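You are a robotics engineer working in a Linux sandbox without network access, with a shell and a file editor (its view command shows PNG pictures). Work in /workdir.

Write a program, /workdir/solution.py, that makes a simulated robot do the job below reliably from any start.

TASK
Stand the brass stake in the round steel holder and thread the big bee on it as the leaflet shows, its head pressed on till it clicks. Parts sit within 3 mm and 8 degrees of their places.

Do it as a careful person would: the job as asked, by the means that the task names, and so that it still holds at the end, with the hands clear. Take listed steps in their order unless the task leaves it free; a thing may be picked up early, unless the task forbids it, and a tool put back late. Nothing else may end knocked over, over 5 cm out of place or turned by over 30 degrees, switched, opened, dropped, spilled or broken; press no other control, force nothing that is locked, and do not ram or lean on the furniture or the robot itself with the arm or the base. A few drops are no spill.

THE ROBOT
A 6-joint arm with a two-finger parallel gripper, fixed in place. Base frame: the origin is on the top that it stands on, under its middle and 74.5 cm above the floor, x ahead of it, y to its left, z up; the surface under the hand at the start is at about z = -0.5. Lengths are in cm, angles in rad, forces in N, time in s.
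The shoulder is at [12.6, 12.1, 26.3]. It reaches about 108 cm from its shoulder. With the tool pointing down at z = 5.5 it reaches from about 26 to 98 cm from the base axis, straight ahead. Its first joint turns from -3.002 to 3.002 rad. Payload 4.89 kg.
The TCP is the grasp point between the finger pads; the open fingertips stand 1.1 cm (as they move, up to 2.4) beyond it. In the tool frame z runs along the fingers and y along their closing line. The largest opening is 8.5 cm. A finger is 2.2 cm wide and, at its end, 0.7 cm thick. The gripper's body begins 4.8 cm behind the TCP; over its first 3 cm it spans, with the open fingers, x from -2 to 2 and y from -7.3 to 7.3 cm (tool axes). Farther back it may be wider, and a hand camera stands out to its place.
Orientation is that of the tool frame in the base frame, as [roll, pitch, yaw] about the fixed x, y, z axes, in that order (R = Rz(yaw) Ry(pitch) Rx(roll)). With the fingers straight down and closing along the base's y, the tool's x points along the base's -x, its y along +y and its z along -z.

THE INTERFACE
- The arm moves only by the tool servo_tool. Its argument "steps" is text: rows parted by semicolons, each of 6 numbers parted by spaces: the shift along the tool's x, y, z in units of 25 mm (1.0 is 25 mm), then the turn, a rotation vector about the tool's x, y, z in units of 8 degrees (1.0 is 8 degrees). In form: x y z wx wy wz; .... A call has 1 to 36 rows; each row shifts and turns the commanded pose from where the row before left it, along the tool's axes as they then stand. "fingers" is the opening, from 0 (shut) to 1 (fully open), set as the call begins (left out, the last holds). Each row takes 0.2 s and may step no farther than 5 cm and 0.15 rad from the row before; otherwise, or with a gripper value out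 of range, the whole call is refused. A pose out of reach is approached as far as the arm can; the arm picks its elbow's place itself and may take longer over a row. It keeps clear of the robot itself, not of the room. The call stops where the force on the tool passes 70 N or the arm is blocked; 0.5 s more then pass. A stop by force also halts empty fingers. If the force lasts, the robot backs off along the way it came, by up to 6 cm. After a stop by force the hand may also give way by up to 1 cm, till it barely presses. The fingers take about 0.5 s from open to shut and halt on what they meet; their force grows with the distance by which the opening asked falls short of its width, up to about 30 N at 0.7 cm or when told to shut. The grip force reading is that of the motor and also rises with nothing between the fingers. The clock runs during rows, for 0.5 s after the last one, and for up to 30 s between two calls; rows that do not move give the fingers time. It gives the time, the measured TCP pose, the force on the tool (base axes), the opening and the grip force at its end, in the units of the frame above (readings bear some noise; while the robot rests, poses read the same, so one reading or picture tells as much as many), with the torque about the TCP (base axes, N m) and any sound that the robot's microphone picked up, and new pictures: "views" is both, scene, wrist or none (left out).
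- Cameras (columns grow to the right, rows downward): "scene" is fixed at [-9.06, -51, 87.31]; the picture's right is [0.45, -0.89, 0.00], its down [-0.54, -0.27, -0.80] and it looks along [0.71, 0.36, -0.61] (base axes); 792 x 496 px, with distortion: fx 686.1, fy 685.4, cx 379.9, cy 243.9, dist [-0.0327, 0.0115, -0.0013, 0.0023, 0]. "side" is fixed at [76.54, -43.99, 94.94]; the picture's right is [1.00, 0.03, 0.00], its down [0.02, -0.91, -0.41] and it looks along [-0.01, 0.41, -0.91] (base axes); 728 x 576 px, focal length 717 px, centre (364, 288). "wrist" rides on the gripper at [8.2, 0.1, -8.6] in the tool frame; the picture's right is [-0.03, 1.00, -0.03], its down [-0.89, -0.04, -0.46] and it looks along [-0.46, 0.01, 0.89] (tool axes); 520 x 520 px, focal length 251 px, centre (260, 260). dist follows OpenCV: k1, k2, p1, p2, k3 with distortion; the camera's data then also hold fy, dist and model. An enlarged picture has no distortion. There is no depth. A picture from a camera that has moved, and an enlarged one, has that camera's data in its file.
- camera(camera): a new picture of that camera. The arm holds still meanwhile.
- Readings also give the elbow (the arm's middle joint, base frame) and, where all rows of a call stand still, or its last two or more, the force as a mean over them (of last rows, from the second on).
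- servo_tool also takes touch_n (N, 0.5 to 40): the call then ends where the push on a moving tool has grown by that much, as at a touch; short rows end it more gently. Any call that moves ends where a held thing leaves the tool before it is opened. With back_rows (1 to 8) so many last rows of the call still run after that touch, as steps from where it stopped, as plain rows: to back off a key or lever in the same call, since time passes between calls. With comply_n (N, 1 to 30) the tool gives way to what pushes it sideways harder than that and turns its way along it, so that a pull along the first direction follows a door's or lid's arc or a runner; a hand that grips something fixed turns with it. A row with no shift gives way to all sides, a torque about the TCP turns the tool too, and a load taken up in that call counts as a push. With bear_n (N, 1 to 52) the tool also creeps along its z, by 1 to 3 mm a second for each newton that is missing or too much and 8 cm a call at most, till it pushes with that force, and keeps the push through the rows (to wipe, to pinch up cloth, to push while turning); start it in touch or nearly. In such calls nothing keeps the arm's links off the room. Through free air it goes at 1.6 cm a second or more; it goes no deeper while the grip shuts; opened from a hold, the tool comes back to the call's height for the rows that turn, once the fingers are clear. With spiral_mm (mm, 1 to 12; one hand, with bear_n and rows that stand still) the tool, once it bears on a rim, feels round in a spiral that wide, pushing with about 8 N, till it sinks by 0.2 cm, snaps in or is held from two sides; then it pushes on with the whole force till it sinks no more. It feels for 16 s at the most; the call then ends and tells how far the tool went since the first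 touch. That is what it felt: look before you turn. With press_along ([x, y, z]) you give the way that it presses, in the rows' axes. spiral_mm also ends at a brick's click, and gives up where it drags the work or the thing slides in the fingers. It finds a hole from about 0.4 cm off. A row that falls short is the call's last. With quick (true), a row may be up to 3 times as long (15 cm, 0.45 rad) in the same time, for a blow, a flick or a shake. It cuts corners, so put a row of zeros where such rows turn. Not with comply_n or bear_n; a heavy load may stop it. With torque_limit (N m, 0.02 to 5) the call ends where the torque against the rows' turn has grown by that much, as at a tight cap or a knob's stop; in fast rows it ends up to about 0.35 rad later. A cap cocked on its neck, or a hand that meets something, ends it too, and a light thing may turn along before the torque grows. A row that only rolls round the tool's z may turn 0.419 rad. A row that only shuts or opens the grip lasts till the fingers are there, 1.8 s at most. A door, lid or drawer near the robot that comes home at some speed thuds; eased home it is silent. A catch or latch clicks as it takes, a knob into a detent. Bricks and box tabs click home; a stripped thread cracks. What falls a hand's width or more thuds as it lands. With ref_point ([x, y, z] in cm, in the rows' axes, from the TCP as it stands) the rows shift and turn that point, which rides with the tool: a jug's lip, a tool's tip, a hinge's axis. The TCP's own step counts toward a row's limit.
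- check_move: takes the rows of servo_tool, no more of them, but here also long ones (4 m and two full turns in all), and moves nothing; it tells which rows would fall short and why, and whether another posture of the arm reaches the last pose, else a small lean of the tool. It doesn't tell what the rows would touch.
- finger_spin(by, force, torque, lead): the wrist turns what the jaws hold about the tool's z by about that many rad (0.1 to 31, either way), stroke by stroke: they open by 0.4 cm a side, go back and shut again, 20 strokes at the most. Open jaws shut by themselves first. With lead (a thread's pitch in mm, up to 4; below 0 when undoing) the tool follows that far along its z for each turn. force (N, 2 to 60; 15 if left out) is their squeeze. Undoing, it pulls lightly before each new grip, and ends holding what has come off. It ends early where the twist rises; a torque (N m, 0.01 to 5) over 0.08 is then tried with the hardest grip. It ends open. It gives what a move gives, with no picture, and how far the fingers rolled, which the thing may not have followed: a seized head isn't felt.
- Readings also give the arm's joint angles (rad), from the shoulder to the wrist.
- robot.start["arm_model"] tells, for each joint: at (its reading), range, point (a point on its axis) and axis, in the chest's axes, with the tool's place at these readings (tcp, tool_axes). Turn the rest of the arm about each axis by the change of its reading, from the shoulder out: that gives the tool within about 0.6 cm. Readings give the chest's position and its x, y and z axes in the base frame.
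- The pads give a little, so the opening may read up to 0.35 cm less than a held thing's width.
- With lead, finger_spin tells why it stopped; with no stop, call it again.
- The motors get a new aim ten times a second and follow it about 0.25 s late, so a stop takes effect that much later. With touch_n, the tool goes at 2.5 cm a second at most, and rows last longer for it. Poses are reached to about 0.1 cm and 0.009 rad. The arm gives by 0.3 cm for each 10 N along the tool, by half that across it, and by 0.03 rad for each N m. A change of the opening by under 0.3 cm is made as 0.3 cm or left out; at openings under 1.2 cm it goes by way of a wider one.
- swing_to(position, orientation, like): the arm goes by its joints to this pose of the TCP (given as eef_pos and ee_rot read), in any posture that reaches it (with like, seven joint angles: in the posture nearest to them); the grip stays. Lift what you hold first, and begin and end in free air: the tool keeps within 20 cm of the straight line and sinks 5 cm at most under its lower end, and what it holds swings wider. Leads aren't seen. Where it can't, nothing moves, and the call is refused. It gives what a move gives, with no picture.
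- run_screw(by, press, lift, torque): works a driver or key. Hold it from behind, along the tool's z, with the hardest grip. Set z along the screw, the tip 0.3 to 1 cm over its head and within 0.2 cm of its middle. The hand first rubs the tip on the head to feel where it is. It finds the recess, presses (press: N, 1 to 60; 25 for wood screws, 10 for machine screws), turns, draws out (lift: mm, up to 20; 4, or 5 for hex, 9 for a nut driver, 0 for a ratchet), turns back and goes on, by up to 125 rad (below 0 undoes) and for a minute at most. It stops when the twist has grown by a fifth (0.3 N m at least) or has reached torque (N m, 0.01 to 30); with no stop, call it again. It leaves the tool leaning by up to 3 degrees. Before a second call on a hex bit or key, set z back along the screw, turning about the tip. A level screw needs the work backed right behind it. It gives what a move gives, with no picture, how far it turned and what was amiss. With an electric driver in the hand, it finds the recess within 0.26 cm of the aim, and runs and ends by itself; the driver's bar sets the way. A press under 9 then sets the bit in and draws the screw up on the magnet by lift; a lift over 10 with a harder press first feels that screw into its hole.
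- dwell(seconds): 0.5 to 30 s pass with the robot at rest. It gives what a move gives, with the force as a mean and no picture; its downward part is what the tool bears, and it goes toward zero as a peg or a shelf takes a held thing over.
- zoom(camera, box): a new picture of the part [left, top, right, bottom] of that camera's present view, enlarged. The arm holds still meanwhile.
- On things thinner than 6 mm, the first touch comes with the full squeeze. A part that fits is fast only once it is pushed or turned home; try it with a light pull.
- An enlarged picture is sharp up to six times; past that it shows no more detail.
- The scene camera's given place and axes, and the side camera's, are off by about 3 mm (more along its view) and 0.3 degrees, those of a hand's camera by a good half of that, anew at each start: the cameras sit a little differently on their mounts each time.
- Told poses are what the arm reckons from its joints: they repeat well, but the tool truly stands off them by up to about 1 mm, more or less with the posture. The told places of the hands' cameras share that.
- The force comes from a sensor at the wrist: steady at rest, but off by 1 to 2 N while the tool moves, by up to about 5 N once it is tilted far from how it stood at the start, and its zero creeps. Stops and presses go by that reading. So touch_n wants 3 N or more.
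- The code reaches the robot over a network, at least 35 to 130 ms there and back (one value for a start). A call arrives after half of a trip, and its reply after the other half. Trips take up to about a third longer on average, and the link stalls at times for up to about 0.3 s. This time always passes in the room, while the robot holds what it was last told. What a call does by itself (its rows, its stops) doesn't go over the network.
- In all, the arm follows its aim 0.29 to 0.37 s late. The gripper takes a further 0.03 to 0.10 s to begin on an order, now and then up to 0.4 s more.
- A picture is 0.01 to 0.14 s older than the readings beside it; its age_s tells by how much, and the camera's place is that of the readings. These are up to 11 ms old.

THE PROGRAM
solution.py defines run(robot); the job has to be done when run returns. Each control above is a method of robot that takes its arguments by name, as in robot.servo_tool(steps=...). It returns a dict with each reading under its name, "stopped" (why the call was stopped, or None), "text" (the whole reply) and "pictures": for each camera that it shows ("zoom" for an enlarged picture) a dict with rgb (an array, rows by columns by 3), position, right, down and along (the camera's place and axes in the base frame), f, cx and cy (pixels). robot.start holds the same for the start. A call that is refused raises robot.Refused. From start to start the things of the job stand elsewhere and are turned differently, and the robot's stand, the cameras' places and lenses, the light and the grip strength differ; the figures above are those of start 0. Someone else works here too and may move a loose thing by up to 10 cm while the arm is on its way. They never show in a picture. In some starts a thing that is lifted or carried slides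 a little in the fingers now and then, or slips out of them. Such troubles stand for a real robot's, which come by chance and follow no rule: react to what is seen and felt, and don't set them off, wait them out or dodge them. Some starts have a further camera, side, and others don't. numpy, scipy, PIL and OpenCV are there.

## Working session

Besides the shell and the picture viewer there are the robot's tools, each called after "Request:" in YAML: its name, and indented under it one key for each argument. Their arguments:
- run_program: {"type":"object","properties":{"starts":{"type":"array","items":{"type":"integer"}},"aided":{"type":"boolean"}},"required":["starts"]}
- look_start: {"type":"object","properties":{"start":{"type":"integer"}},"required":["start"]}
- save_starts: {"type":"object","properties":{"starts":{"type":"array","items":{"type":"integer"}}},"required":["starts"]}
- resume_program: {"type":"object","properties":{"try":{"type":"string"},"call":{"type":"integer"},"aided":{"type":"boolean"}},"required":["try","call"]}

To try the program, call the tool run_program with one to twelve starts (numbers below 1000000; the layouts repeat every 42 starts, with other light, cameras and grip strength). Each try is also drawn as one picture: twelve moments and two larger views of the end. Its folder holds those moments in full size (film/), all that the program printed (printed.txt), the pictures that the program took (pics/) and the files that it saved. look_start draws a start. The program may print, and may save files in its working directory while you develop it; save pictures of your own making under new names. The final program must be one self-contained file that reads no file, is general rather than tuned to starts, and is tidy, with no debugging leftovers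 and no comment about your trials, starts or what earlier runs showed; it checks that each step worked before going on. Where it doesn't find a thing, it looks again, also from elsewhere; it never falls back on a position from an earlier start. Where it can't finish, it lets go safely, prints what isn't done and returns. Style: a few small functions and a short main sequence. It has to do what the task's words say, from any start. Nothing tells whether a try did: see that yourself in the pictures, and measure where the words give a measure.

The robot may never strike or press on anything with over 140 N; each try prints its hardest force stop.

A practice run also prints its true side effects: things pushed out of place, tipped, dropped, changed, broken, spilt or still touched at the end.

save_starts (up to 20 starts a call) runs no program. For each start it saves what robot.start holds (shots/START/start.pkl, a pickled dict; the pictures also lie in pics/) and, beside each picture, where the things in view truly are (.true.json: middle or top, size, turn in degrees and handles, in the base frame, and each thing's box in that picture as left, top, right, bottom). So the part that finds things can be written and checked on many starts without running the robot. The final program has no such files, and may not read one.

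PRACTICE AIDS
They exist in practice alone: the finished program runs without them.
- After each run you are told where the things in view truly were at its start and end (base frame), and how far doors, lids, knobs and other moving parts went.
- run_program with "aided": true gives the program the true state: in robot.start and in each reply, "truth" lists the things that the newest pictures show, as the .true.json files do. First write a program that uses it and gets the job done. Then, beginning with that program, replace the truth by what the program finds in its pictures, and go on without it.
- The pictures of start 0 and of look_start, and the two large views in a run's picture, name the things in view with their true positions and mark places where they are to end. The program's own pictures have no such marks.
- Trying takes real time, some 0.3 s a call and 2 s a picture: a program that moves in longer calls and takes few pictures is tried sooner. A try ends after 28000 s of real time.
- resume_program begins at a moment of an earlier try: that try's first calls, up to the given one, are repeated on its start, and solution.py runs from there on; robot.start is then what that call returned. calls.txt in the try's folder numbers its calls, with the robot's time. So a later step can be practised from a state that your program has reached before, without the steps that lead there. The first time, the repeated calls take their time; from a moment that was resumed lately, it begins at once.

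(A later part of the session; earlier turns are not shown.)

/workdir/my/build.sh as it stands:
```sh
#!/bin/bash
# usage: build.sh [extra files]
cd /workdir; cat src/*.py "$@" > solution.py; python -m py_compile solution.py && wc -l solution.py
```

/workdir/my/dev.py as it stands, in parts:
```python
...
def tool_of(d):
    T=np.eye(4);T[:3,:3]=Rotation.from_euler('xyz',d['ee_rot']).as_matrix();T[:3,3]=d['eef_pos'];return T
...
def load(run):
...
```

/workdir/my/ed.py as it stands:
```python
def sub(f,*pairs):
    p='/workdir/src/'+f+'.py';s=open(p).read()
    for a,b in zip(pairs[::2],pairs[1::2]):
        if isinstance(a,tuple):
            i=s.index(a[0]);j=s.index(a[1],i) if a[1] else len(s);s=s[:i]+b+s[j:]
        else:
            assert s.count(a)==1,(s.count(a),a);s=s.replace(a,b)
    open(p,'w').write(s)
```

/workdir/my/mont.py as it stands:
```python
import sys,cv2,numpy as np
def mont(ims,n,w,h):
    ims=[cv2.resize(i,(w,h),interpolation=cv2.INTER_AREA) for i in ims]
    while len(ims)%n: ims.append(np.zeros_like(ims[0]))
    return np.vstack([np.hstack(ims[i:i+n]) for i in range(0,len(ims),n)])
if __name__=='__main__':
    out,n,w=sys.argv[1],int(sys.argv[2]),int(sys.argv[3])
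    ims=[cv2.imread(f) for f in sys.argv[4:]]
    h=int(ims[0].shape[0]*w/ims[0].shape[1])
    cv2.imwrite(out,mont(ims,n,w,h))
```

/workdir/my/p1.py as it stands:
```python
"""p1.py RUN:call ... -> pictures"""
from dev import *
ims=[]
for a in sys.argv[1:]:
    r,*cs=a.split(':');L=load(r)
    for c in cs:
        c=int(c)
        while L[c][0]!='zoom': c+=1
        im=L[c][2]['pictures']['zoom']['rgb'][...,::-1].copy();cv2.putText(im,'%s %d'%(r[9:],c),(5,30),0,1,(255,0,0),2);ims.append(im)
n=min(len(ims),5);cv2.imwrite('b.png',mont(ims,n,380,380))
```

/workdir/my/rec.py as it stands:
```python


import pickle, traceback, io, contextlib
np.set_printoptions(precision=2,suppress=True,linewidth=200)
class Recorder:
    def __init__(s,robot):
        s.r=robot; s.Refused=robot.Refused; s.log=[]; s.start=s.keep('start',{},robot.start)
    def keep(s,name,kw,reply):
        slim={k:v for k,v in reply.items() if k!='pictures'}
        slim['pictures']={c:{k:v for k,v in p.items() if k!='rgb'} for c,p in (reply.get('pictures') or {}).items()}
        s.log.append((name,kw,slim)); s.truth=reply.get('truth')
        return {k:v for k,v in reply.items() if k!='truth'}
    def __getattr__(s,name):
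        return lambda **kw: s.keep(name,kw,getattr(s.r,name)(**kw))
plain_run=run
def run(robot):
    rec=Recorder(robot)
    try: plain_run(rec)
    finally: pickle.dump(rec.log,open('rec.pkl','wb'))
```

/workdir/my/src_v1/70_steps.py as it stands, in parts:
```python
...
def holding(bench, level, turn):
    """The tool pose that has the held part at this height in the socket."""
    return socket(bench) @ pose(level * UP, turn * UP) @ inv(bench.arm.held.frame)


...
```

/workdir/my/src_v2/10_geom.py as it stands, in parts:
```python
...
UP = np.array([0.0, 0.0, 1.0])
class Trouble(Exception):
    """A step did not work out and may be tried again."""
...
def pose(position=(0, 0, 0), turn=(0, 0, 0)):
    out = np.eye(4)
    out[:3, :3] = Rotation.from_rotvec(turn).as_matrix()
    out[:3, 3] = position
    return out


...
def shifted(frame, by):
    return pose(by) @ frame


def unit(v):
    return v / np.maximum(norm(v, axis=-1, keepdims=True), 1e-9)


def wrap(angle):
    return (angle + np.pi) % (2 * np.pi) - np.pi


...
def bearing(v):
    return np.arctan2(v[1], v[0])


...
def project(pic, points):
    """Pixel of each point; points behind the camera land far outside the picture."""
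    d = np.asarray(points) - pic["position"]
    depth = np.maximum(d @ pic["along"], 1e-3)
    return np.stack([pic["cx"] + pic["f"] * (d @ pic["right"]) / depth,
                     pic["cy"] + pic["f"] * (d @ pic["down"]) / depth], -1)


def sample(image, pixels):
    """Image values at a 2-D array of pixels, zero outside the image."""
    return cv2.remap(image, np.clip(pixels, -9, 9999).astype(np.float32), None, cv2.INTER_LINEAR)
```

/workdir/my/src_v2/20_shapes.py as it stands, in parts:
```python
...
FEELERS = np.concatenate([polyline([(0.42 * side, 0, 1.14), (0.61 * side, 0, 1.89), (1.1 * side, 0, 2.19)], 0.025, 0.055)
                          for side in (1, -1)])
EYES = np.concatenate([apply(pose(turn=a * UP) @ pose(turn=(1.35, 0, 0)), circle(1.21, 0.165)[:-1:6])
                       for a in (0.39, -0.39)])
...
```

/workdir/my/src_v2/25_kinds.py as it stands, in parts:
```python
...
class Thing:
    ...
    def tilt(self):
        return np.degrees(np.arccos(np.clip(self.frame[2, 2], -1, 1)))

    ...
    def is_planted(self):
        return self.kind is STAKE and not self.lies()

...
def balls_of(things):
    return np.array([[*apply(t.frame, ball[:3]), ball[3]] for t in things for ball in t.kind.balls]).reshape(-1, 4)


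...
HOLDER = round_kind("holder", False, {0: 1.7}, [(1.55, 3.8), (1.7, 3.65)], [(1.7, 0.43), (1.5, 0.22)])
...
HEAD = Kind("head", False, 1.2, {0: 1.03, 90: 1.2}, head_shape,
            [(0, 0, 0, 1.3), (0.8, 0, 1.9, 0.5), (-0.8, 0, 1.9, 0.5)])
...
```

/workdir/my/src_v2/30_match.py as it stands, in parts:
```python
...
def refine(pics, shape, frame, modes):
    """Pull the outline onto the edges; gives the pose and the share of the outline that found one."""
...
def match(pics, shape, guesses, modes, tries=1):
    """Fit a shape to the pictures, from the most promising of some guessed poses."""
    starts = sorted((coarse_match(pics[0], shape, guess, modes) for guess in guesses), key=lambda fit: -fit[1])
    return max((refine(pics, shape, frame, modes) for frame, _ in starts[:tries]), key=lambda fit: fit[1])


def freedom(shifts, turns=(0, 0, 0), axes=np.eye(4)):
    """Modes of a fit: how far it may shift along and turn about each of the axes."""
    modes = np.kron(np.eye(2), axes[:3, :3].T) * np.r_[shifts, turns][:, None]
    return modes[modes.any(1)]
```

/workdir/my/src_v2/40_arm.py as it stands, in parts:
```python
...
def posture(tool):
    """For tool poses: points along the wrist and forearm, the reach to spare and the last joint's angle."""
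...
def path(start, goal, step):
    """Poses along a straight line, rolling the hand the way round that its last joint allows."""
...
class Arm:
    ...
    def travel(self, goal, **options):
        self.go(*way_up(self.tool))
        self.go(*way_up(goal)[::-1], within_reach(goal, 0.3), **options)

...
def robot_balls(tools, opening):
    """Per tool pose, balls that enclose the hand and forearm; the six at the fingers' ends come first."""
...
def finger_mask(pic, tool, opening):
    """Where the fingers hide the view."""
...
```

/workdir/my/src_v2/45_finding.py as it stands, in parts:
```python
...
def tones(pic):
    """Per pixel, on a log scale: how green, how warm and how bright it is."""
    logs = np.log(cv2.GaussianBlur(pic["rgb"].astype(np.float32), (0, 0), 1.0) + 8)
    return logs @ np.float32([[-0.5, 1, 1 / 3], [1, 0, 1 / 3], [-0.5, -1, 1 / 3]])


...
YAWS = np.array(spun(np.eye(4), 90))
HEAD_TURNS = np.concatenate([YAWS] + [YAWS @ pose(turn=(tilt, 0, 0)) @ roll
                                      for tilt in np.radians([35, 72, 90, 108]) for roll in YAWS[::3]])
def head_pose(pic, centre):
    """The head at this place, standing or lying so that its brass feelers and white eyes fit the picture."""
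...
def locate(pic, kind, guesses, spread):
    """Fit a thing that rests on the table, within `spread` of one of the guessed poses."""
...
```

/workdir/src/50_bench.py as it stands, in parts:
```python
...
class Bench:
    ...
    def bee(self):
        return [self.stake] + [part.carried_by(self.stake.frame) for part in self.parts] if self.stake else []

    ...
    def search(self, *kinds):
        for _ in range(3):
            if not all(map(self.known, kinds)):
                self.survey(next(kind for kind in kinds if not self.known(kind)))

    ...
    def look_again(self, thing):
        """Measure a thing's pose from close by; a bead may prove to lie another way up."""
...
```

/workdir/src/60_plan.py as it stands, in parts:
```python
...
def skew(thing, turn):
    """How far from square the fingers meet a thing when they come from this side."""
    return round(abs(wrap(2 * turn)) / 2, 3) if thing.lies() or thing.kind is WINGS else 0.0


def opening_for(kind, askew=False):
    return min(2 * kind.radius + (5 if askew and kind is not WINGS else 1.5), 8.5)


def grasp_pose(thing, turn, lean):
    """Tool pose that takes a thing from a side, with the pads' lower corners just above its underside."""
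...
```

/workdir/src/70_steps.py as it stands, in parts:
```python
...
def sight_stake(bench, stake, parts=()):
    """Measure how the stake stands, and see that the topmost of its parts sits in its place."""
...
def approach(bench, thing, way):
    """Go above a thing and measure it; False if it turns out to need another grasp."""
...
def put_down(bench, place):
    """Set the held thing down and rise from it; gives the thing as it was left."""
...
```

View /workdir/my/a.png

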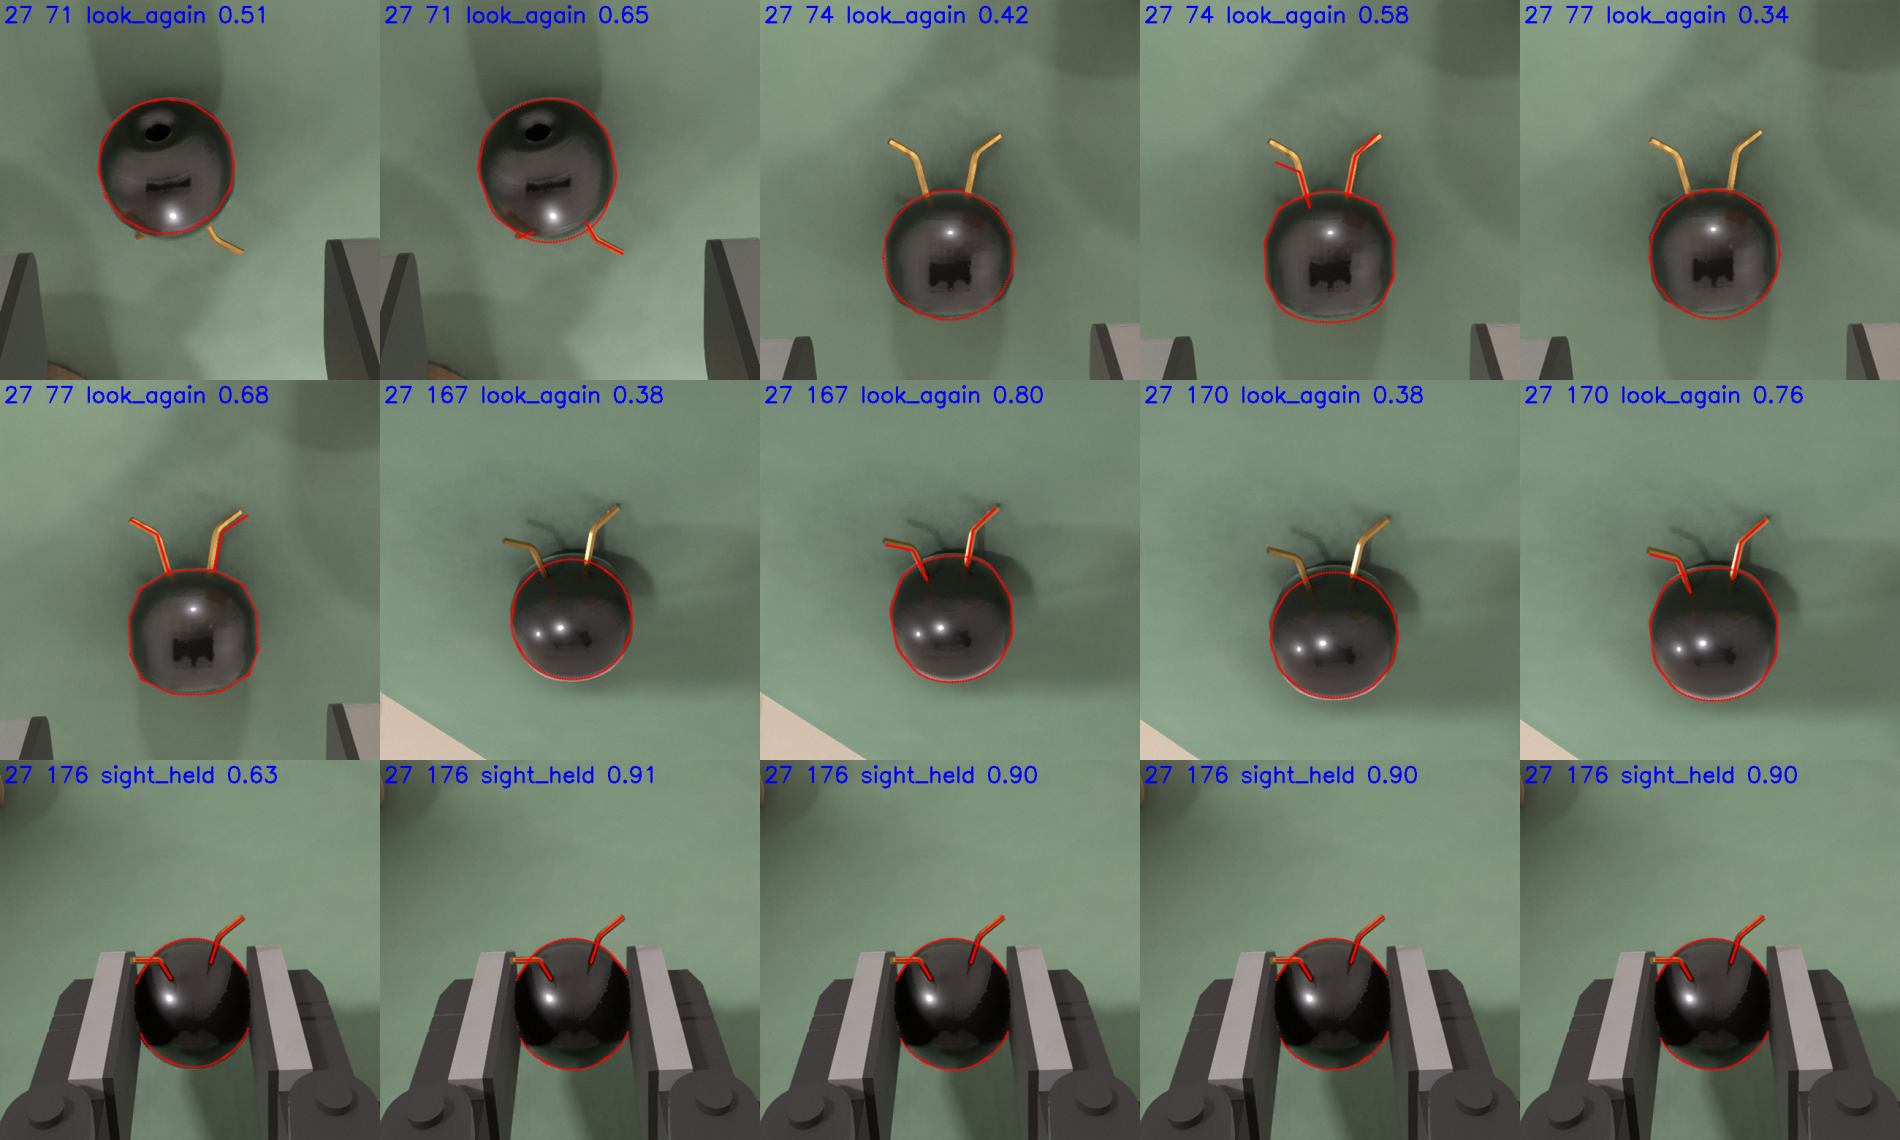

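```bash
cd /workdir/my; cat > hs.py <<'E'
from dev import *
S=[]
for d in sorted(glob.glob('/workdir/runs/*')):
    if not os.path.exists(d+'/rec.pkl'): continue
    try: L=load(os.path.basename(d))
    except Exception as e: continue
    w=8.5;seen=0
    for i,(n,k,r) in enumerate(L):
        w=r.get('grip_width',w)
        if 'eef_pos' in r: T=tool_of(r)
        if n!='zoom' or w<3.7: continue
        tr={t['name']:t for t in r.get('truth') or []};h=tr.get('bee head');p=r['pictures']['zoom']
        if not h or not -2<h['centre'][2]<2.5 or 'rgb' not in p: continue
        c=np.array(h['centre']);px=project(p,c);sz=len(p['rgb']);sc=p['f']/norm(c-p['position'])
        if norm(px-sz/2)/sc<1.3 and k['box'][2]-k['box'][0]<300:
            z=[t for _,_,q in L for t in q.get('truth') or [] if 'holder' in t['name']][0]['centre'][2]-1.7
            S.append(dict(run=os.path.basename(d),i=i,p=dict(p,fingers=finger_mask(p,T,w)),h=h,z=z,near=norm(c-p['position'])<25))
pickle.dump(S,open('hs.pkl','wb'));print(len(S),sum(s['near'] for s in S),sorted(set(s['h']['tilt'] for s in S)))
E
python hs.py; cat > ht.py <<'E'
from dev import *
from multiprocessing import Pool
S=pickle.load(open('hs.pkl','rb'))
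def f(j):
    s=S[j];h=s['h'];c=np.array(h['centre']);c[2]=s['z']+(1.03 if h['tilt']<10 else 1.2)
    t0=time.process_time();t=locate(s['p'],HEAD,[pose(c)],(1,1,0) if s['near'] else (1.3,1.3,0.4))
    return t.tilt()-h['tilt'],np.degrees(wrap(bearing(t.frame[:3,0])-np.radians(h['yaw'])))*norm(t.frame[:2,0]),t.quality,time.process_time()-t0
with Pool(8) as P: R=np.array(P.map(f,range(len(S))))
near=np.array([s['near'] for s in S])
for nm,m in(('near',near),('far',~near)):
    bad=m&((abs(R[:,0])>10)|(abs(R[:,1])>12));print(nm,m.sum(),'bad',bad.sum(),'rms',np.sqrt((R[m&~bad,:2]**2).mean(0)),'q',R[m,2].mean(),R[m,2].min(),'t',R[m,3].mean())
    if nm=='near' or 'v' in sys.argv: print([(S[j]['run'],S[j]['i'],S[j]['h']['tilt'],*R[j,:2].round().tolist(),round(float(R[j,2]),2)) for j in np.where(bad)[0]][:14])
E
nproc; OMP_NUM_THREADS=1 python ht.py
```

```text
174 82 [0, 90, 108]
2
near 82 bad 12 rms [0.224 1.259] q 0.6954049545493459 0.34121621621621623 t 0.10720570591463413
[('021_start24', 36, 90, 1.0, 179.0, 0.73), ('022_start16', 54, 108, -18.0, 7.0, 0.6), ('022_start24', 37, 90, 1.0, 180.0, 0.79), ('022_start27', 74, 108, -18.0, 5.0, 0.61), ('022_start27', 77, 108, 0.0, 14.0, 0.84), ('022_start27', 80, 108, -18.0, 5.0, 0.6), ('022_start27', 83, 108, -18.0, 5.0, 0.59), ('022_start27', 86, 108, -18.0, 5.0, 0.6), ('022_start27', 116, 108, 0.0, 14.0, 0.84), ('022_start27', 119, 108, 0.0, 14.0, 0.85), ('022_start27', 125, 108, 0.0, 14.0, 0.85), ('022_start27', 170, 108, -18.0, 3.0, 0.34)]
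far 92 bad 3 rms [0.05  1.207] q 0.7705573220566863 0.55 t 0.08634792102173916
```

```bash
cd /workdir/my; cat > e3.py <<'E'
from ed import sub
sub('45_finding',('HEAD_TURNS =','def is_warm'),'''HEAD_TURNS = [YAWS] + [np.concatenate([YAWS @ pose(turn=(tilt, 0, 0)) @ roll for roll in YAWS[::3]])
                       for tilt in np.radians([35, 72, 90, 108])]


def head_poses(pic, centre):
    """For each tilt of a head at this place, the pose whose brass feelers and white eyes fit best, and how well."""
    size = int(0.4 * pic["f"] / norm(centre - pic["position"]))
    thin = cv2.morphologyEx(tones(pic), cv2.MORPH_TOPHAT, np.ones((size, size)))
    thin = cv2.dilate(thin, np.ones((size // 8 * 2 + 1,) * 2))
    toward = unit(pic["position"] - centre)
    for turns in HEAD_TURNS:
        feelers, eyes = (points @ turns[:, :3, :3].transpose(0, 2, 1) for points in (FEELERS[::3, :3], EYES))
        in_view = (feelers @ toward > 0) | (norm(np.cross(feelers, toward), axis=-1) > 1.2)
        brass = np.minimum(sample(thin, project(pic, centre + feelers))[..., 1] / 0.35, 1) - 0.4
        white = np.minimum(sample(thin, project(pic, centre + eyes))[..., 2] / 0.8, 1) - 0.45
        score = (brass * in_view).mean(1) + 0.5 * (white * (eyes @ toward > 0.2)).mean(1)
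        yield shifted(turns[score.argmax()], centre), score.max()


def locate_head(pic, guess, spread):
    frame, _ = match([pic], ball_shape, [guess], freedom(spread))
    for _ in range(2):
        fits = []
        for start, score in head_poses(pic, frame[:3, 3]):
            modes = np.r_[freedom(spread, (0, 0, 0.1)), freedom((0, 0, 0), (0, 0, 0.2), start)]
            fits.append((*refine([pic], head_shape, start, modes), score))
        frame, quality, _ = max(fits, key=lambda fit: fit[1] + fit[2])
    return Thing(HEAD, frame, quality)


''',
'''        ball, _ = match([pic], ball_shape, guesses[:1], freedom(spread))
        frame = head_pose(pic, ball[:3, 3])
        modes = np.r_[freedom(spread, (0, 0, 0.1)), freedom((0, 0, 0), (0, 0, 0.2), frame)]
        return Thing(kind, *refine([pic], head_shape, frame, modes))
''','''        return locate_head(pic, guesses[0], spread)
''')
E
python e3.py; OMP_NUM_THREADS=1 python ht.py v; python p1.py 021_start24:36 022_start27:170
```

```text
near 82 bad 5 rms [0.077 2.521] q 0.7058886360928064 0.44481605351170567 t 0.2484159173414634
[('019_start4', 36, 90, 0.0, 177.0, 0.59), ('019_start9', 65, 90, 18.0, -2.0, 0.59), ('020_start50001', 64, 90, 18.0, 3.0, 0.56), ('021_start20', 39, 90, 0.0, 174.0, 0.44), ('022_start26', 40, 90, 18.0, 0.0, 0.64)]
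far 92 bad 14 rms [0.044 1.198] q 0.8054343532903804 0.5933333333333334 t 0.21476364868478262
[('013_start14', 36, 90, -18.0, -14.0, 0.91), ('013_start2', 29, 90, 18.0, 3.0, 0.92), ('013_start23', 35, 90, 18.0, -4.0, 0.82), ('013_start7', 26, 90, 18.0, 2.0, 0.76), ('014_start1', 22, 90, -18.0, 6.0, 0.86), ('014_start1', 231, 90, -18.0, 6.0, 0.86), ('014_start3', 183, 90, -18.0, -0.0, 0.81), ('015_start4', 24, 90, -18.0, 0.0, 0.88), ('015_start8', 30, 90, 18.0, -7.0, 0.84), ('019_start4', 24, 90, -18.0, 1.0, 0.89), ('020_start1', 20, 90, -18.0, 6.0, 0.86), ('021_start24', 24, 90, -18.0, -3.0, 0.79), ('022_start24', 25, 90, -18.0, -4.0, 0.82), ('022_start27', 161, 108, -18.0, 5.0, 0.84)]
```

View /workdir/my/b.png

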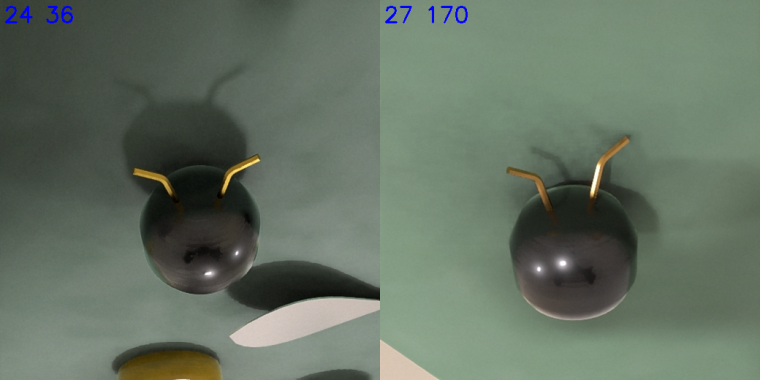

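```bash
cd /workdir/my; for b in 0.06 0.1 0.15; do sed -i "s/yield shifted(turns\[score.argmax()\], centre), score.max().*/yield shifted(turns[score.argmax()], centre), score.max() + $b * (abs(turns[0, 2, 2] - 0.5) > 0.49 and turns[0, 2, 2] > -0.1)/" ../src/45_finding.py; OMP_NUM_THREADS=1 python ht.py v; done
```

```text
near 82 bad 2 rms [0.074 2.474] q 0.7043337095889316 0.44481605351170567 t 0.2691022624146341
[('019_start4', 36, 90, 0.0, 177.0, 0.59), ('021_start20', 39, 90, 0.0, 174.0, 0.44)]
far 92 bad 4 rms [0.049 1.283] q 0.8007684515150099 0.548936170212766 t 0.22816285535869568
[('013_start2', 29, 90, 18.0, 4.0, 0.92), ('014_start1', 231, 90, -18.0, 6.0, 0.86), ('019_start4', 24, 90, -18.0, 1.0, 0.89), ('022_start27', 161, 108, -18.0, 5.0, 0.84)]
near 82 bad 3 rms [0.074 2.49 ] q 0.7036532805797449 0.44481605351170567 t 0.2663305180487805
[('019_start4', 36, 90, 0.0, 177.0, 0.59), ('021_start20', 39, 90, 0.0, 174.0, 0.44), ('022_start16', 54, 108, -18.0, 7.0, 0.6)]
far 92 bad 1 rms [0.048 1.269] q 0.7980794586686837 0.548936170212766 t 0.2338864930543478
[('022_start27', 161, 108, -18.0, 5.0, 0.84)]
near 82 bad 3 rms [0.074 2.49 ] q 0.7036532805797449 0.44481605351170567 t 0.25568732918292686
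[('019_start4', 36, 90, 0.0, 177.0, 0.59), ('021_start20', 39, 90, 0.0, 174.0, 0.44), ('022_start16', 54, 108, -18.0, 7.0, 0.6)]
far 92 bad 1 rms [0.048 1.269] q 0.7980029124347585 0.548936170212766 t 0.2173242494021739
[('022_start27', 161, 108, -18.0, 5.0, 0.84)]
```

```bash
cd /workdir/my; cat > e4.py <<'E'
from ed import sub
sub('45_finding',('HEAD_TURNS =','def head_poses'),'''HEAD_TURNS = {tilt: np.concatenate([YAWS @ pose(turn=(np.radians(tilt), 0, 0)) @ roll
                                    for roll in (YAWS[::3] if tilt else YAWS[:1])]) for tilt in (0, 35, 72, 90, 108)}


''','for turns in HEAD_TURNS:','for tilt, turns in HEAD_TURNS.items():',
'0.15 * (abs(turns[0, 2, 2] - 0.5) > 0.49 and turns[0, 2, 2] > -0.1)','0.08 * (tilt in HEAD.rests)')
sub('25_kinds','(2, 0.5, 0, 1.1), (-2, 0.5, 0, 1.1), (3.9, 1, 0.3, 1.6), (-3.9, 1, 0.3, 1.6)','(2.2, 0.6, 0, 1.3), (-2.2, 0.6, 0, 1.3), (3.8, 0.9, 0.3, 1.75), (-3.8, 0.9, 0.3, 1.75)')
sub('50_bench','''        self.room = self.bare''','''        self.snags = []  # balls where the fingers met something unforeseen
        self.room = self.bare''')
sub('60_plan','now = then = balls_of(bench.things + bench.bee())','now = then = np.vstack([balls_of(bench.things + bench.bee()), *bench.snags])')
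sub('70_steps',('def approach(','def pick('),'''def approach(bench, thing, way):
    """Go above a thing and measure it; False if it turns out to need another grasp."""
    planned, tilt = grasp_pose(thing, *way), thing.tilt()
    bench.arm.travel(shifted(planned, 5 * UP), fingers=opening_for(thing.kind, skew(thing, way[0])) / 8.5)
    if thing.is_planted():
        sight_stake(bench, thing)
    else:
        bench.look_again(thing)
    needed = grasp_pose(thing, *way)
    return norm((needed - planned)[:3, :3]) < 0.2 and abs(thing.tilt() - tilt) < 10 and posture(needed)[1] > 0.25


''',
'''def pick(arm, thing, way):
    """Take hold of a thing from above it, and lift it."""
    kind, goal, askew = thing.kind,''','''def pick(bench, thing, way):
    """Take hold of a thing from above it, and lift it."""
    arm, kind, goal, askew = bench.arm, thing.kind,''',
'''        raise Trouble(f"the fingers met''','''        bench.snags += list(robot_balls(arm.tool[None], arm.width)[0, :4] * [1, 1, 1, 0])
        raise Trouble(f"the fingers met''',
'''        if approach(bench, thing, way):
            pick(bench.arm, thing, way)
            if stop is None:
                return None
            thing = put_down(bench, stop)
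''','''        grip = inv(thing.frame) @ grasp_pose(thing, *way)
        if approach(bench, thing, way):
            pick(bench, thing, way)
            if stop is None:
                return None
            # The hand keeps its planned pose, even if the thing proved to be rolled about its own axis.
            thing = put_down(bench, min(stop @ YAWS, key=lambda place: norm(bench.arm.holding(place) - stop @ grip)))
''',
'''        try:
            if attempt:
''','''        if attempt % 3 == 0:
            bench.snags.clear()
        try:
            if attempt:
''',
'''            if not bench.parts:
                bench.search(kind, *later, *([] if bench.stake else [HOLDER]))
''','''            if not bench.stake:
                bench.search(kind, *later, HOLDER)
            if attempt or not bench.parts:
''')
E
python e4.py; ./build.sh my/rec.py; sed -n '/^def keep_trying/,$p' ../src/70_steps.py
```

```text
1201 solution.py
def keep_trying(bench, kind, *later):
    """Mount a part; after a mishap, put it back, look over the table again and start anew."""
    for attempt in range(7):
        if attempt % 3 == 0:
            bench.snags.clear()
        try:
            if attempt:
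                clear_hands(bench)
                bench.survey(kind)
            if not bench.stake:
                bench.search(kind, *later, HOLDER)
            if attempt or not bench.parts:
                lay_out(bench, later)
            return mount(bench, kind)
        except (Trouble, bench.arm.robot.Refused) as trouble:
            print(f"Setback: {trouble}.")
    raise Stuck(f"the {kind.name} could not be put in its place")


def run(robot):
    bench, to_do = Bench(Arm(robot)), list(LEAFLET_ORDER)
    try:
        bench.face_table()
        bench.survey()
        feel_table(bench)
        while to_do:
            keep_trying(bench, *to_do)
            del to_do[0]
    except (Stuck, Trouble, robot.Refused) as reason:
        print(f"Not done: {reason}. Not in place: {', '.join(kind.name for kind in to_do)}.")
    with suppress(Trouble, robot.Refused):
        clear_hands(bench)
```

Request:
run_program:
  starts: [15,28,29,30,31,32,33,34]
  aided: true

```text
start 15: the program ran to its end; ended at 687 s after 524 calls; force stops 0; side effects: none; picture: runs/023_start15/film.png
truly, at the start (base frame, cm): round steel holder middle [83.4, 17.2, 1.0], turned 10.0 degrees; brass stake middle [93.4, 17.9, 7.9], turned -45.0 degrees; tapered tail bead middle [71.0, 8.4, 0.3], turned -161.0 degrees; flat bead middle [98.7, 14.5, -0.1], turned -106.0 degrees; flat bead middle [72.0, 13.2, -0.1], turned 149.0 degrees; flat bead middle [87.7, 1.7, -0.1], turned -30.0 degrees; pair of large wings middle [65.4, 24.9, 0.0], turned -170.0 degrees; barrel bead middle [98.7, 4.9, 0.1], turned -31.0 degrees; bee head middle [89.5, 9.1, 0.5], turned 33.0 degrees; cutter leaflet middle [38.7, 37.2, 12.6], turned 1.0 degrees; round punch middle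 [29.7, 16.0, 2.3], turned 1.0 degrees; round punch middle [29.6, 20.6, 2.3], turned 1.0 degrees; can strip middle [47.6, 20.4, 0.6], turned -3.0 degrees; round punch middle [29.8, 11.4, 2.3], turned 1.0 degrees; strip rest middle [47.6, 20.4, -0.1], turned -3.0 degrees; cutter die middle [47.7, 10.7, 1.8], turned 6.0 degrees
truly, at the end (base frame, cm): round steel holder middle [83.4, 17.2, 1.0], turned 10.0 degrees; brass stake middle [83.6, 17.1, 7.9], turned -39.0 degrees; tapered tail bead middle [83.7, 17.1, 7.9], turned 151.0 degrees; flat bead middle [83.6, 17.0, 9.5], turned 101.0 degrees; flat bead middle [83.7, 17.0, 10.6], turned 149.0 degrees; flat bead middle [83.7, 17.0, 11.7], turned -20.0 degrees; pair of large wings middle [67.6, 25.8, 0.0], turned 161.0 degrees; barrel bead middle [98.7, 4.9, 0.1], turned -31.0 degrees; bee head middle [71.9, -1.5, 1.0], turned -139.0 degrees; bee leaflet middle [84.7, 38.3, 12.6], turned 1.0 degrees; wooden stake rest middle [93.2, 18.0, 0.8], turned 5.0 degrees; thumb nut middle [66.8, 18.8, 0.0], turned 44.0 degrees
Setback: the fingers missed the wings.
Setback: the wings slipped out of the fingers.
Not done: the wings is not to be found. Not in place: wings, barrel bead, head.

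start 28: the program ran to its end; ended at 495 s after 334 calls; force stops 0; side effects: none; picture: runs/023_start28/film.png
truly, at the start (base frame, cm): round steel holder middle [74.4, -10.0, 1.7], turned 129.0 degrees; brass stake middle [94.5, -0.1, 8.6], turned -11.0 degrees; tapered tail bead middle [59.1, -16.8, 1.0], turned 32.0 degrees; flat bead middle [100.7, -6.3, 0.5], turned -142.0 degrees; flat bead middle [87.5, -16.0, 0.5], turned 171.0 degrees; flat bead middle [83.0, 2.1, 0.5], turned 135.0 degrees; pair of large wings middle [68.3, 3.2, 0.6], turned 140.0 degrees; barrel bead middle [78.4, -2.1, 0.8], turned -63.0 degrees; bee head middle [86.9, -22.5, 1.2], turned -83.0 degrees; cutter die middle [44.0, -1.8, 2.5], turned -10.0 degrees; can strip middle [45.2, 8.3, 1.2], turned -4.0 degrees; thumb nut middle [63.8, -0.3, 0.7], turned 63.0 degrees; strip rest middle [45.2, 8.3, 0.6], turned -4.0 degrees; thumb nut middle [62.6, -10.5, 0.7], turned 64.0 degrees; guide plate middle [42.3, -13.3, 0.7], turned -16.0 degrees; cutter leaflet middle [43.0, 26.6, 13.2], turned -11.0 degrees
truly, at the end (base frame, cm): round steel holder middle [74.4, -10.0, 1.7], turned 129.0 degrees; brass stake middle [74.3, -10.2, 8.6], turned -25.0 degrees; tapered tail bead middle [74.3, -10.1, 8.6], turned 33.0 degrees; flat bead middle [74.2, -10.2, 10.1], turned -23.0 degrees; flat bead middle [74.2, -10.3, 11.2], turned 171.0 degrees; flat bead middle [74.2, -10.3, 12.3], turned 127.0 degrees; pair of large wings middle [73.9, -11.1, 13.4], turned 160.0 degrees; barrel bead middle [74.1, -10.4, 14.7], turned 39.0 degrees; bee head middle [74.1, -10.4, 17.2], turned 160.0 degrees; thumb nut middle [62.6, -10.5, 0.7], turned 64.0 degrees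; thumb nut middle [63.8, -0.3, 0.7], turned 63.0 degrees; wooden stake rest middle [94.5, -0.2, 1.5], turned -11.0 degrees; bee leaflet middle [89.6, 17.8, 13.2], turned -9.0 degrees; guide plate middle [42.3, -13.3, 0.7], turned -16.0 degrees
Setback: the black flat bead slipped out of the fingers.
Setback: the barrel bead slipped out of the fingers.
Setback: the head slipped out of the fingers.

start 29: the program ran to its end; ended at 441 s after 304 calls; force stops 0; side effects: none; picture: runs/023_start29/film.png
truly, at the start (base frame, cm): round steel holder middle [28.4, -66.7, 1.5], turned -54.0 degrees; brass stake middle [29.6, -78.6, 8.4], turned -96.0 degrees; tapered tail bead middle [17.9, -64.6, 0.8], turned -50.0 degrees; flat bead middle [7.5, -62.1, 0.3], turned 92.0 degrees; flat bead middle [18.7, -78.0, 0.3], turned -136.0 degrees; flat bead middle [22.8, -58.0, 0.3], turned 78.0 degrees; pair of large wings middle [23.6, -93.0, 0.4], turned 160.0 degrees; barrel bead middle [33.4, -87.9, 0.6], turned 57.0 degrees; bee head middle [30.1, -55.8, 1.0], turned 75.0 degrees; cutter leaflet middle [40.7, -25.3, 13.0], turned -77.0 degrees; round punch middle [22.6, -19.9, 2.8], turned -77.0 degrees; can strip middle [26.8, -38.1, 1.0], turned -80.0 degrees; round punch middle [18.2, -20.9, 2.8], turned -77.0 degrees; strip rest middle [26.8, -38.1, 0.4], turned -80.0 degrees; round punch middle [13.7, -22.0, 2.8], turned -77.0 degrees; punch stand middle [11.4, -22.5, 0.6], turned -77.0 degrees
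truly, at the end (base frame, cm): round steel holder middle [28.4, -66.7, 1.5], turned -54.0 degrees; brass stake middle [28.3, -66.9, 8.4], turned -96.0 degrees; tapered tail bead middle [28.3, -66.9, 8.4], turned -44.0 degrees; flat bead middle [28.2, -67.1, 12.1], turned 110.0 degrees; flat bead middle [28.2, -67.0, 11.0], turned -128.0 degrees; flat bead middle [28.2, -67.0, 9.9], turned 72.0 degrees; pair of large wings middle [29.0, -67.0, 13.3], turned -82.0 degrees; barrel bead middle [28.2, -67.2, 14.5], turned 165.0 degrees; bee head middle [28.2, -67.2, 17.0], turned -92.0 degrees; wooden stake rest middle [29.5, -78.7, 1.3], turned -109.0 degrees; thumb nut middle [10.4, -54.5, 0.5], turned 53.0 degrees; thumb nut middle [22.6, -49.7, 0.5], turned -14.0 degrees; bee leaflet middle [51.7, -79.5, 13.0], turned -78.0 degrees; cutter die middle [14.9, -40.2, 2.3], turned -85.0 degrees; can strip middle [26.8, -38.1, 1.0], turned -80.0 degrees; guide plate middle [4.8, -43.4, 0.5], turned -96.0 degrees
Setback: the fingers missed the yellow flat bead.

start 30: the program ran to its end; ended at 473 s after 305 calls; force stops 0; side effects: none; picture: runs/023_start30/film.png
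truly, at the start (base frame, cm): round steel holder middle [72.6, 28.0, 1.3], turned -3.0 degrees; brass stake middle [89.4, 23.7, 8.2], turned -55.0 degrees; tapered tail bead middle [63.4, 17.3, 0.6], turned 14.0 degrees; flat bead middle [59.7, 28.5, 0.2], turned -110.0 degrees; flat bead middle [82.6, 13.0, 0.2], turned -166.0 degrees; flat bead middle [52.8, 27.6, 0.2], turned -102.0 degrees; pair of large wings middle [72.7, 20.0, 0.3], turned 27.0 degrees; barrel bead middle [76.6, 35.2, 0.4], turned -96.0 degrees; bee head middle [78.9, 9.2, 0.8], turned -56.0 degrees; thumb nut middle [56.6, 6.5, 0.3], turned 113.0 degrees; thumb nut middle [54.4, 19.9, 0.3], turned 113.0 degrees; guide plate middle [41.9, 3.1, 0.3], turned 10.0 degrees; cutter die middle [39.5, 16.4, 2.1], turned 19.0 degrees; can strip middle [38.4, 25.7, 0.9], turned 9.0 degrees; wooden stake rest middle [89.2, 23.6, 1.1], turned -40.0 degrees; strip rest middle [38.4, 25.7, 0.2], turned 9.0 degrees
truly, at the end (base frame, cm): round steel holder middle [72.6, 28.0, 1.3], turned -3.0 degrees; brass stake middle [72.8, 27.8, 8.2], turned -55.0 degrees; tapered tail bead middle [72.9, 27.8, 8.2], turned 20.0 degrees; flat bead middle [73.0, 27.7, 11.9], turned 10.0 degrees; flat bead middle [72.9, 27.8, 10.8], turned -158.0 degrees; flat bead middle [72.9, 27.8, 9.8], turned -118.0 degrees; pair of large wings middle [72.9, 28.5, 13.1], turned 8.0 degrees; barrel bead middle [73.0, 27.7, 14.4], turned 92.0 degrees; bee head middle [73.1, 27.7, 16.9], turned 7.0 degrees; wooden stake rest middle [89.2, 23.8, 1.1], turned -41.0 degrees; bee leaflet middle [74.2, 48.6, 12.9], turned 9.0 degrees; thumb nut middle [54.4, 19.9, 0.3], turned 113.0 degrees; thumb nut middle [56.6, 6.5, 0.3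], turned 113.0 degrees
Setback: the yellow flat bead is no longer where it was seen.
Setback: the barrel bead slipped out of the fingers.

start 31: the program ran to its end; ended at 600 s after 410 calls; force stops 0; side effects: none; picture: runs/023_start31/film.png
truly, at the start (base frame, cm): round steel holder middle [18.5, -64.9, 0.8], turned -70.0 degrees; brass stake middle [6.2, -68.2, 7.7], turned -76.0 degrees; tapered tail bead middle [24.9, -70.9, 0.1], turned -70.0 degrees; flat bead middle [-0.4, -51.0, -0.3], turned 88.0 degrees; flat bead middle [17.4, -52.9, -0.3], turned -80.0 degrees; flat bead middle [3.2, -60.0, -0.3], turned 24.0 degrees; pair of large wings middle [18.3, -84.4, -0.2], turned 110.0 degrees; barrel bead middle [22.7, -59.0, -0.1], turned 35.0 degrees; bee head middle [14.0, -71.9, 0.3], turned -17.0 degrees; wooden stake rest middle [6.0, -68.5, 0.6], turned -110.0 degrees; thumb nut middle [4.5, -47.3, -0.2], turned 5.0 degrees; thumb nut middle [11.7, -47.7, -0.2], turned 20.0 degrees; guide plate middle [-4.8, -34.2, -0.2], turned -85.0 degrees; cutter die middle [7.7, -33.4, 1.6], turned -75.0 degrees
truly, at the end (base frame, cm): round steel holder middle [18.5, -64.9, 0.8], turned -70.0 degrees; brass stake middle [18.4, -65.1, 7.7], turned -65.0 degrees; tapered tail bead middle [18.4, -65.2, 7.7], turned -161.0 degrees; flat bead middle [-0.4, -51.0, -0.3], turned 88.0 degrees; flat bead middle [18.3, -65.3, 10.4], turned -79.0 degrees; flat bead middle [18.3, -65.2, 9.3], turned 38.0 degrees; pair of large wings middle [18.3, -84.4, -0.2], turned 110.0 degrees; barrel bead middle [22.7, -59.0, -0.1], turned 35.0 degrees; bee head middle [0.0, -76.5, 0.8], turned 120.0 degrees; thumb nut middle [4.5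, -47.3, -0.2], turned 5.0 degrees; thumb nut middle [11.7, -47.7, -0.2], turned 20.0 degrees; wooden stake rest middle [6.0, -68.4, 0.6], turned -111.0 degrees; guide plate middle [-4.8, -34.2, -0.2], turned -85.0 degrees; cutter die middle [7.7, -33.4, 1.6], turned -75.0 degrees; can strip middle [18.5, -32.3, 0.4], turned -68.0 degrees; strip rest middle [18.5, -32.3, -0.3], turned -68.0 degrees
Setback: the fingers missed the head.
Setback: the fingers missed the yellow flat bead.
Setback: the fingers missed the yellow flat bead.
Setback: the fingers missed the yellow flat bead.
Setback: the fingers missed the yellow flat bead.
Setback: the fingers missed the yellow flat bead.
Setback: the fingers missed the yellow flat bead.
Setback: the fingers missed the yellow flat bead.
Setback: the fingers missed the yellow flat bead.
Not done: the yellow flat bead could not be put in its place. Not in place: yellow flat bead, wings, barrel bead, head.

start 32: the program ran to its end; ended at 566 s after 392 calls; force stops 0; side effects: none; picture: runs/023_start32/film.png
truly, at the start (base frame, cm): round steel holder middle [-1.1, 78.1, 1.7], turned 70.0 degrees; brass stake middle [-1.6, 87.1, 8.6], turned 66.0 degrees; tapered tail bead middle [7.1, 69.2, 1.0], turned -38.0 degrees; flat bead middle [7.1, 86.8, 0.5], turned 147.0 degrees; flat bead middle [-2.2, 97.2, 0.5], turned -12.0 degrees; flat bead middle [12.1, 85.2, 0.5], turned -121.0 degrees; pair of large wings middle [18.5, 77.8, 0.6], turned -76.0 degrees; barrel bead middle [-9.5, 67.5, 0.8], turned 28.0 degrees; bee head middle [22.0, 89.0, 1.2], turned 80.0 degrees; guide plate middle [7.2, 41.7, 0.7], turned 80.0 degrees; thumb nut middle [11.6, 57.1, 0.7], turned -176.0 degrees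; cutter die middle [-0.9, 43.9, 2.5], turned 76.0 degrees; round punch middle [6.3, 25.3, 3.0], turned 79.0 degrees; round punch middle [1.8, 26.2, 3.0], turned 79.0 degrees; round punch middle [-2.7, 27.0, 3.0], turned 79.0 degrees; thumb nut middle [0.0, 63.4, 0.7], turned 129.0 degrees
truly, at the end (base frame, cm): round steel holder middle [-1.1, 78.1, 1.7], turned 70.0 degrees; brass stake middle [-1.3, 78.1, 8.5], turned 67.0 degrees; tapered tail bead middle [-1.3, 78.0, 8.5], turned -33.0 degrees; flat bead middle [-1.3, 78.1, 10.1], turned 104.0 degrees; flat bead middle [-1.4, 78.0, 11.2], turned 81.0 degrees; flat bead middle [-1.4, 78.1, 12.3], turned -112.0 degrees; pair of large wings middle [-0.7, 78.0, 13.5], turned -91.0 degrees; barrel bead middle [-1.5, 78.0, 14.7], turned -2.0 degrees; bee head middle [-1.7, 78.1, 17.2], turned -91.0 degrees; wooden stake rest middle [-1.5, 87.2, 1.5], turned 68.0 degrees; bee leaflet middle [-21.5, 86.1, 13.2], turned 79.0 degrees; thumb nut middle [0.0, 63.4, 0.7], turned 129.0 degrees; thumb nut middle [11.6, 57.1, 0.7], turned -176.0 degrees
Setback: the head is no longer where it was seen.
Setback: the yellow flat bead is not seen in its place.
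Setback: the yellow flat bead is not seen in its place.

start 33: the program ran to its end; ended at 442 s after 286 calls; force stops 0; side effects: none; picture: runs/023_start33/film.png
truly, at the start (base frame, cm): round steel holder middle [65.6, 17.7, 1.0], turned 11.0 degrees; brass stake middle [81.3, 20.9, 7.9], turned 19.0 degrees; tapered tail bead middle [62.2, 4.4, 0.3], turned -45.0 degrees; flat bead middle [56.2, 16.2, -0.2], turned 32.0 degrees; flat bead middle [73.5, 4.8, -0.2], turned -79.0 degrees; flat bead middle [90.3, 21.6, -0.2], turned 107.0 degrees; pair of large wings middle [56.0, -3.2, -0.1], turned 151.0 degrees; barrel bead middle [54.0, 24.3, 0.1], turned -3.0 degrees; bee head middle [76.7, 0.0, 0.5], turned 65.0 degrees; thumb nut middle [52.9, 7.8, 0.0], turned 95.0 degrees; thumb nut middle [50.9, 17.7, 0.0], turned 94.0 degrees; guide plate middle [37.4, -0.1, 0.0], turned -2.0 degrees
truly, at the end (base frame, cm): round steel holder middle [65.6, 17.7, 1.0], turned 11.0 degrees; brass stake middle [65.5, 17.5, 7.9], turned 14.0 degrees; tapered tail bead middle [65.5, 17.5, 7.9], turned -28.0 degrees; flat bead middle [65.4, 17.3, 11.6], turned 37.0 degrees; flat bead middle [65.4, 17.4, 10.5], turned -65.0 degrees; flat bead middle [65.4, 17.4, 9.4], turned 61.0 degrees; pair of large wings middle [65.4, 16.5, 12.7], turned -176.0 degrees; barrel bead middle [65.3, 17.3, 14.0], turned -9.0 degrees; bee head middle [65.3, 17.3, 16.6], turned -176.0 degrees; thumb nut middle [52.9, 7.8, 0.0], turned 95.0 degrees; wooden stake rest middle [81.5, 20.7, 0.8], turned 17.0 degrees; thumb nut middle [50.9, 17.7, 0.0], turned 94.0 degrees; bee leaflet middle [77.6, 37.4, 12.5], turned -2.0 degrees; cutter die middle [35.2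, 9.1, 1.8], turned 4.0 degrees; guide plate middle [37.4, -0.1, 0.0], turned -2.0 degrees
Setback: the yellow flat bead slipped out of the fingers.

start 34: the program ran to its end; ended at 410 s after 282 calls; force stops 0; side effects: none; picture: runs/023_start34/film.png
truly, at the start (base frame, cm): round steel holder middle [13.6, -90.3, 1.4], turned -45.0 degrees; brass stake middle [22.7, -75.2, 8.3], turned -43.0 degrees; tapered tail bead middle [14.1, -70.6, 0.7], turned 52.0 degrees; flat bead middle [30.3, -49.9, 0.2], turned 79.0 degrees; flat bead middle [33.4, -75.3, 0.2], turned 100.0 degrees; flat bead middle [24.1, -62.2, 0.2], turned -147.0 degrees; pair of large wings middle [7.6, -63.4, 0.3], turned -175.0 degrees; barrel bead middle [27.9, -69.2, 0.5], turned 124.0 degrees; bee head middle [16.1, -78.3, 0.9], turned -1.0 degrees
truly, at the end (base frame, cm): round steel holder middle [13.6, -90.3, 1.4], turned -45.0 degrees; brass stake middle [22.7, -75.2, 8.3], turned -43.0 degrees; tapered tail bead middle [14.1, -70.6, 0.7], turned 52.0 degrees; flat bead middle [30.3, -49.9, 0.2], turned 79.0 degrees; flat bead middle [33.4, -75.3, 0.2], turned 100.0 degrees; flat bead middle [24.1, -62.2, 0.2], turned -147.0 degrees; pair of large wings middle [7.6, -63.4, 0.3], turned -175.0 degrees; barrel bead middle [27.9, -69.2, 0.5], turned 124.0 degrees; bee head middle [16.1, -78.3, 0.9], turned -1.0 degrees
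Setback: the fingers missed the head.
Setback: the fingers missed the head.
Setback: the fingers missed the head.
Setback: the fingers missed the head.
Setback: the fingers missed the head.
Setback: the fingers missed the head.
Setback: the fingers missed the head.
Not done: the stake could not be put in its place. Not in place: stake, tail bead, yellow flat bead, black flat bead, yellow flat bead, wings, barrel bead, head.
```

```bash
cd /workdir/my; cat > gr.py <<'E'
import sys,pickle,glob,numpy as np
for d in sorted(glob.glob('/workdir/runs/'+sys.argv[1])):
    try: L=pickle.load(open(d+'/rec.pkl','rb'))
    except Exception: continue
    out=[]
    for i,(nm,k,r) in enumerate(L[:-1]):
        if k.get('fingers')==0 and (len(sys.argv)>2 or 'fingers' in L[i+1][1]): out.append('%d:%.2f>%.2f f%.0f dt%.1f%s'%(i,L[i-1][2]['grip_width'],r['grip_width'],r['grasp_force'],r['clock']-L[i-1][2]['clock'],(r['stopped'] or '')[:30]))
    if out: print(d[14:],' | '.join(out))
E
python gr.py '02*'
```

```text
020_start50001 371:3.89>0.00 f33 dt1.3
021_start11 182:2.96>0.00 f28 dt1.3
021_start18 116:5.08>0.00 f21 dt1.9
023_start15 82:2.84>0.00 f21 dt1.5
023_start29 112:5.11>0.00 f21 dt1.4
023_start31 58:3.87>0.00 f24 dt1.3 | 148:5.13>0.00 f23 dt1.7 | 220:5.04>0.00 f24 dt1.5 | 250:5.13>0.00 f24 dt1.5 | 286:5.13>0.00 f22 dt1.5 | 314:5.13>0.00 f22 dt1.5 | 344:5.13>0.00 f24 dt1.5 | 380:5.13>0.00 f22 dt1.5 | 408:5.13>0.00 f24 dt1.5
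023_start34 54:3.93>0.00 f23 dt1.7 | 88:3.96>0.00 f25 dt1.3 | 131:3.96>0.00 f24 dt1.3 | 167:3.93>0.00 f24 dt1.3 | 205:3.88>0.00 f25 dt1.3 | 245:3.93>0.00 f23 dt1.3 | 280:3.88>0.00 f25 dt1.3
```

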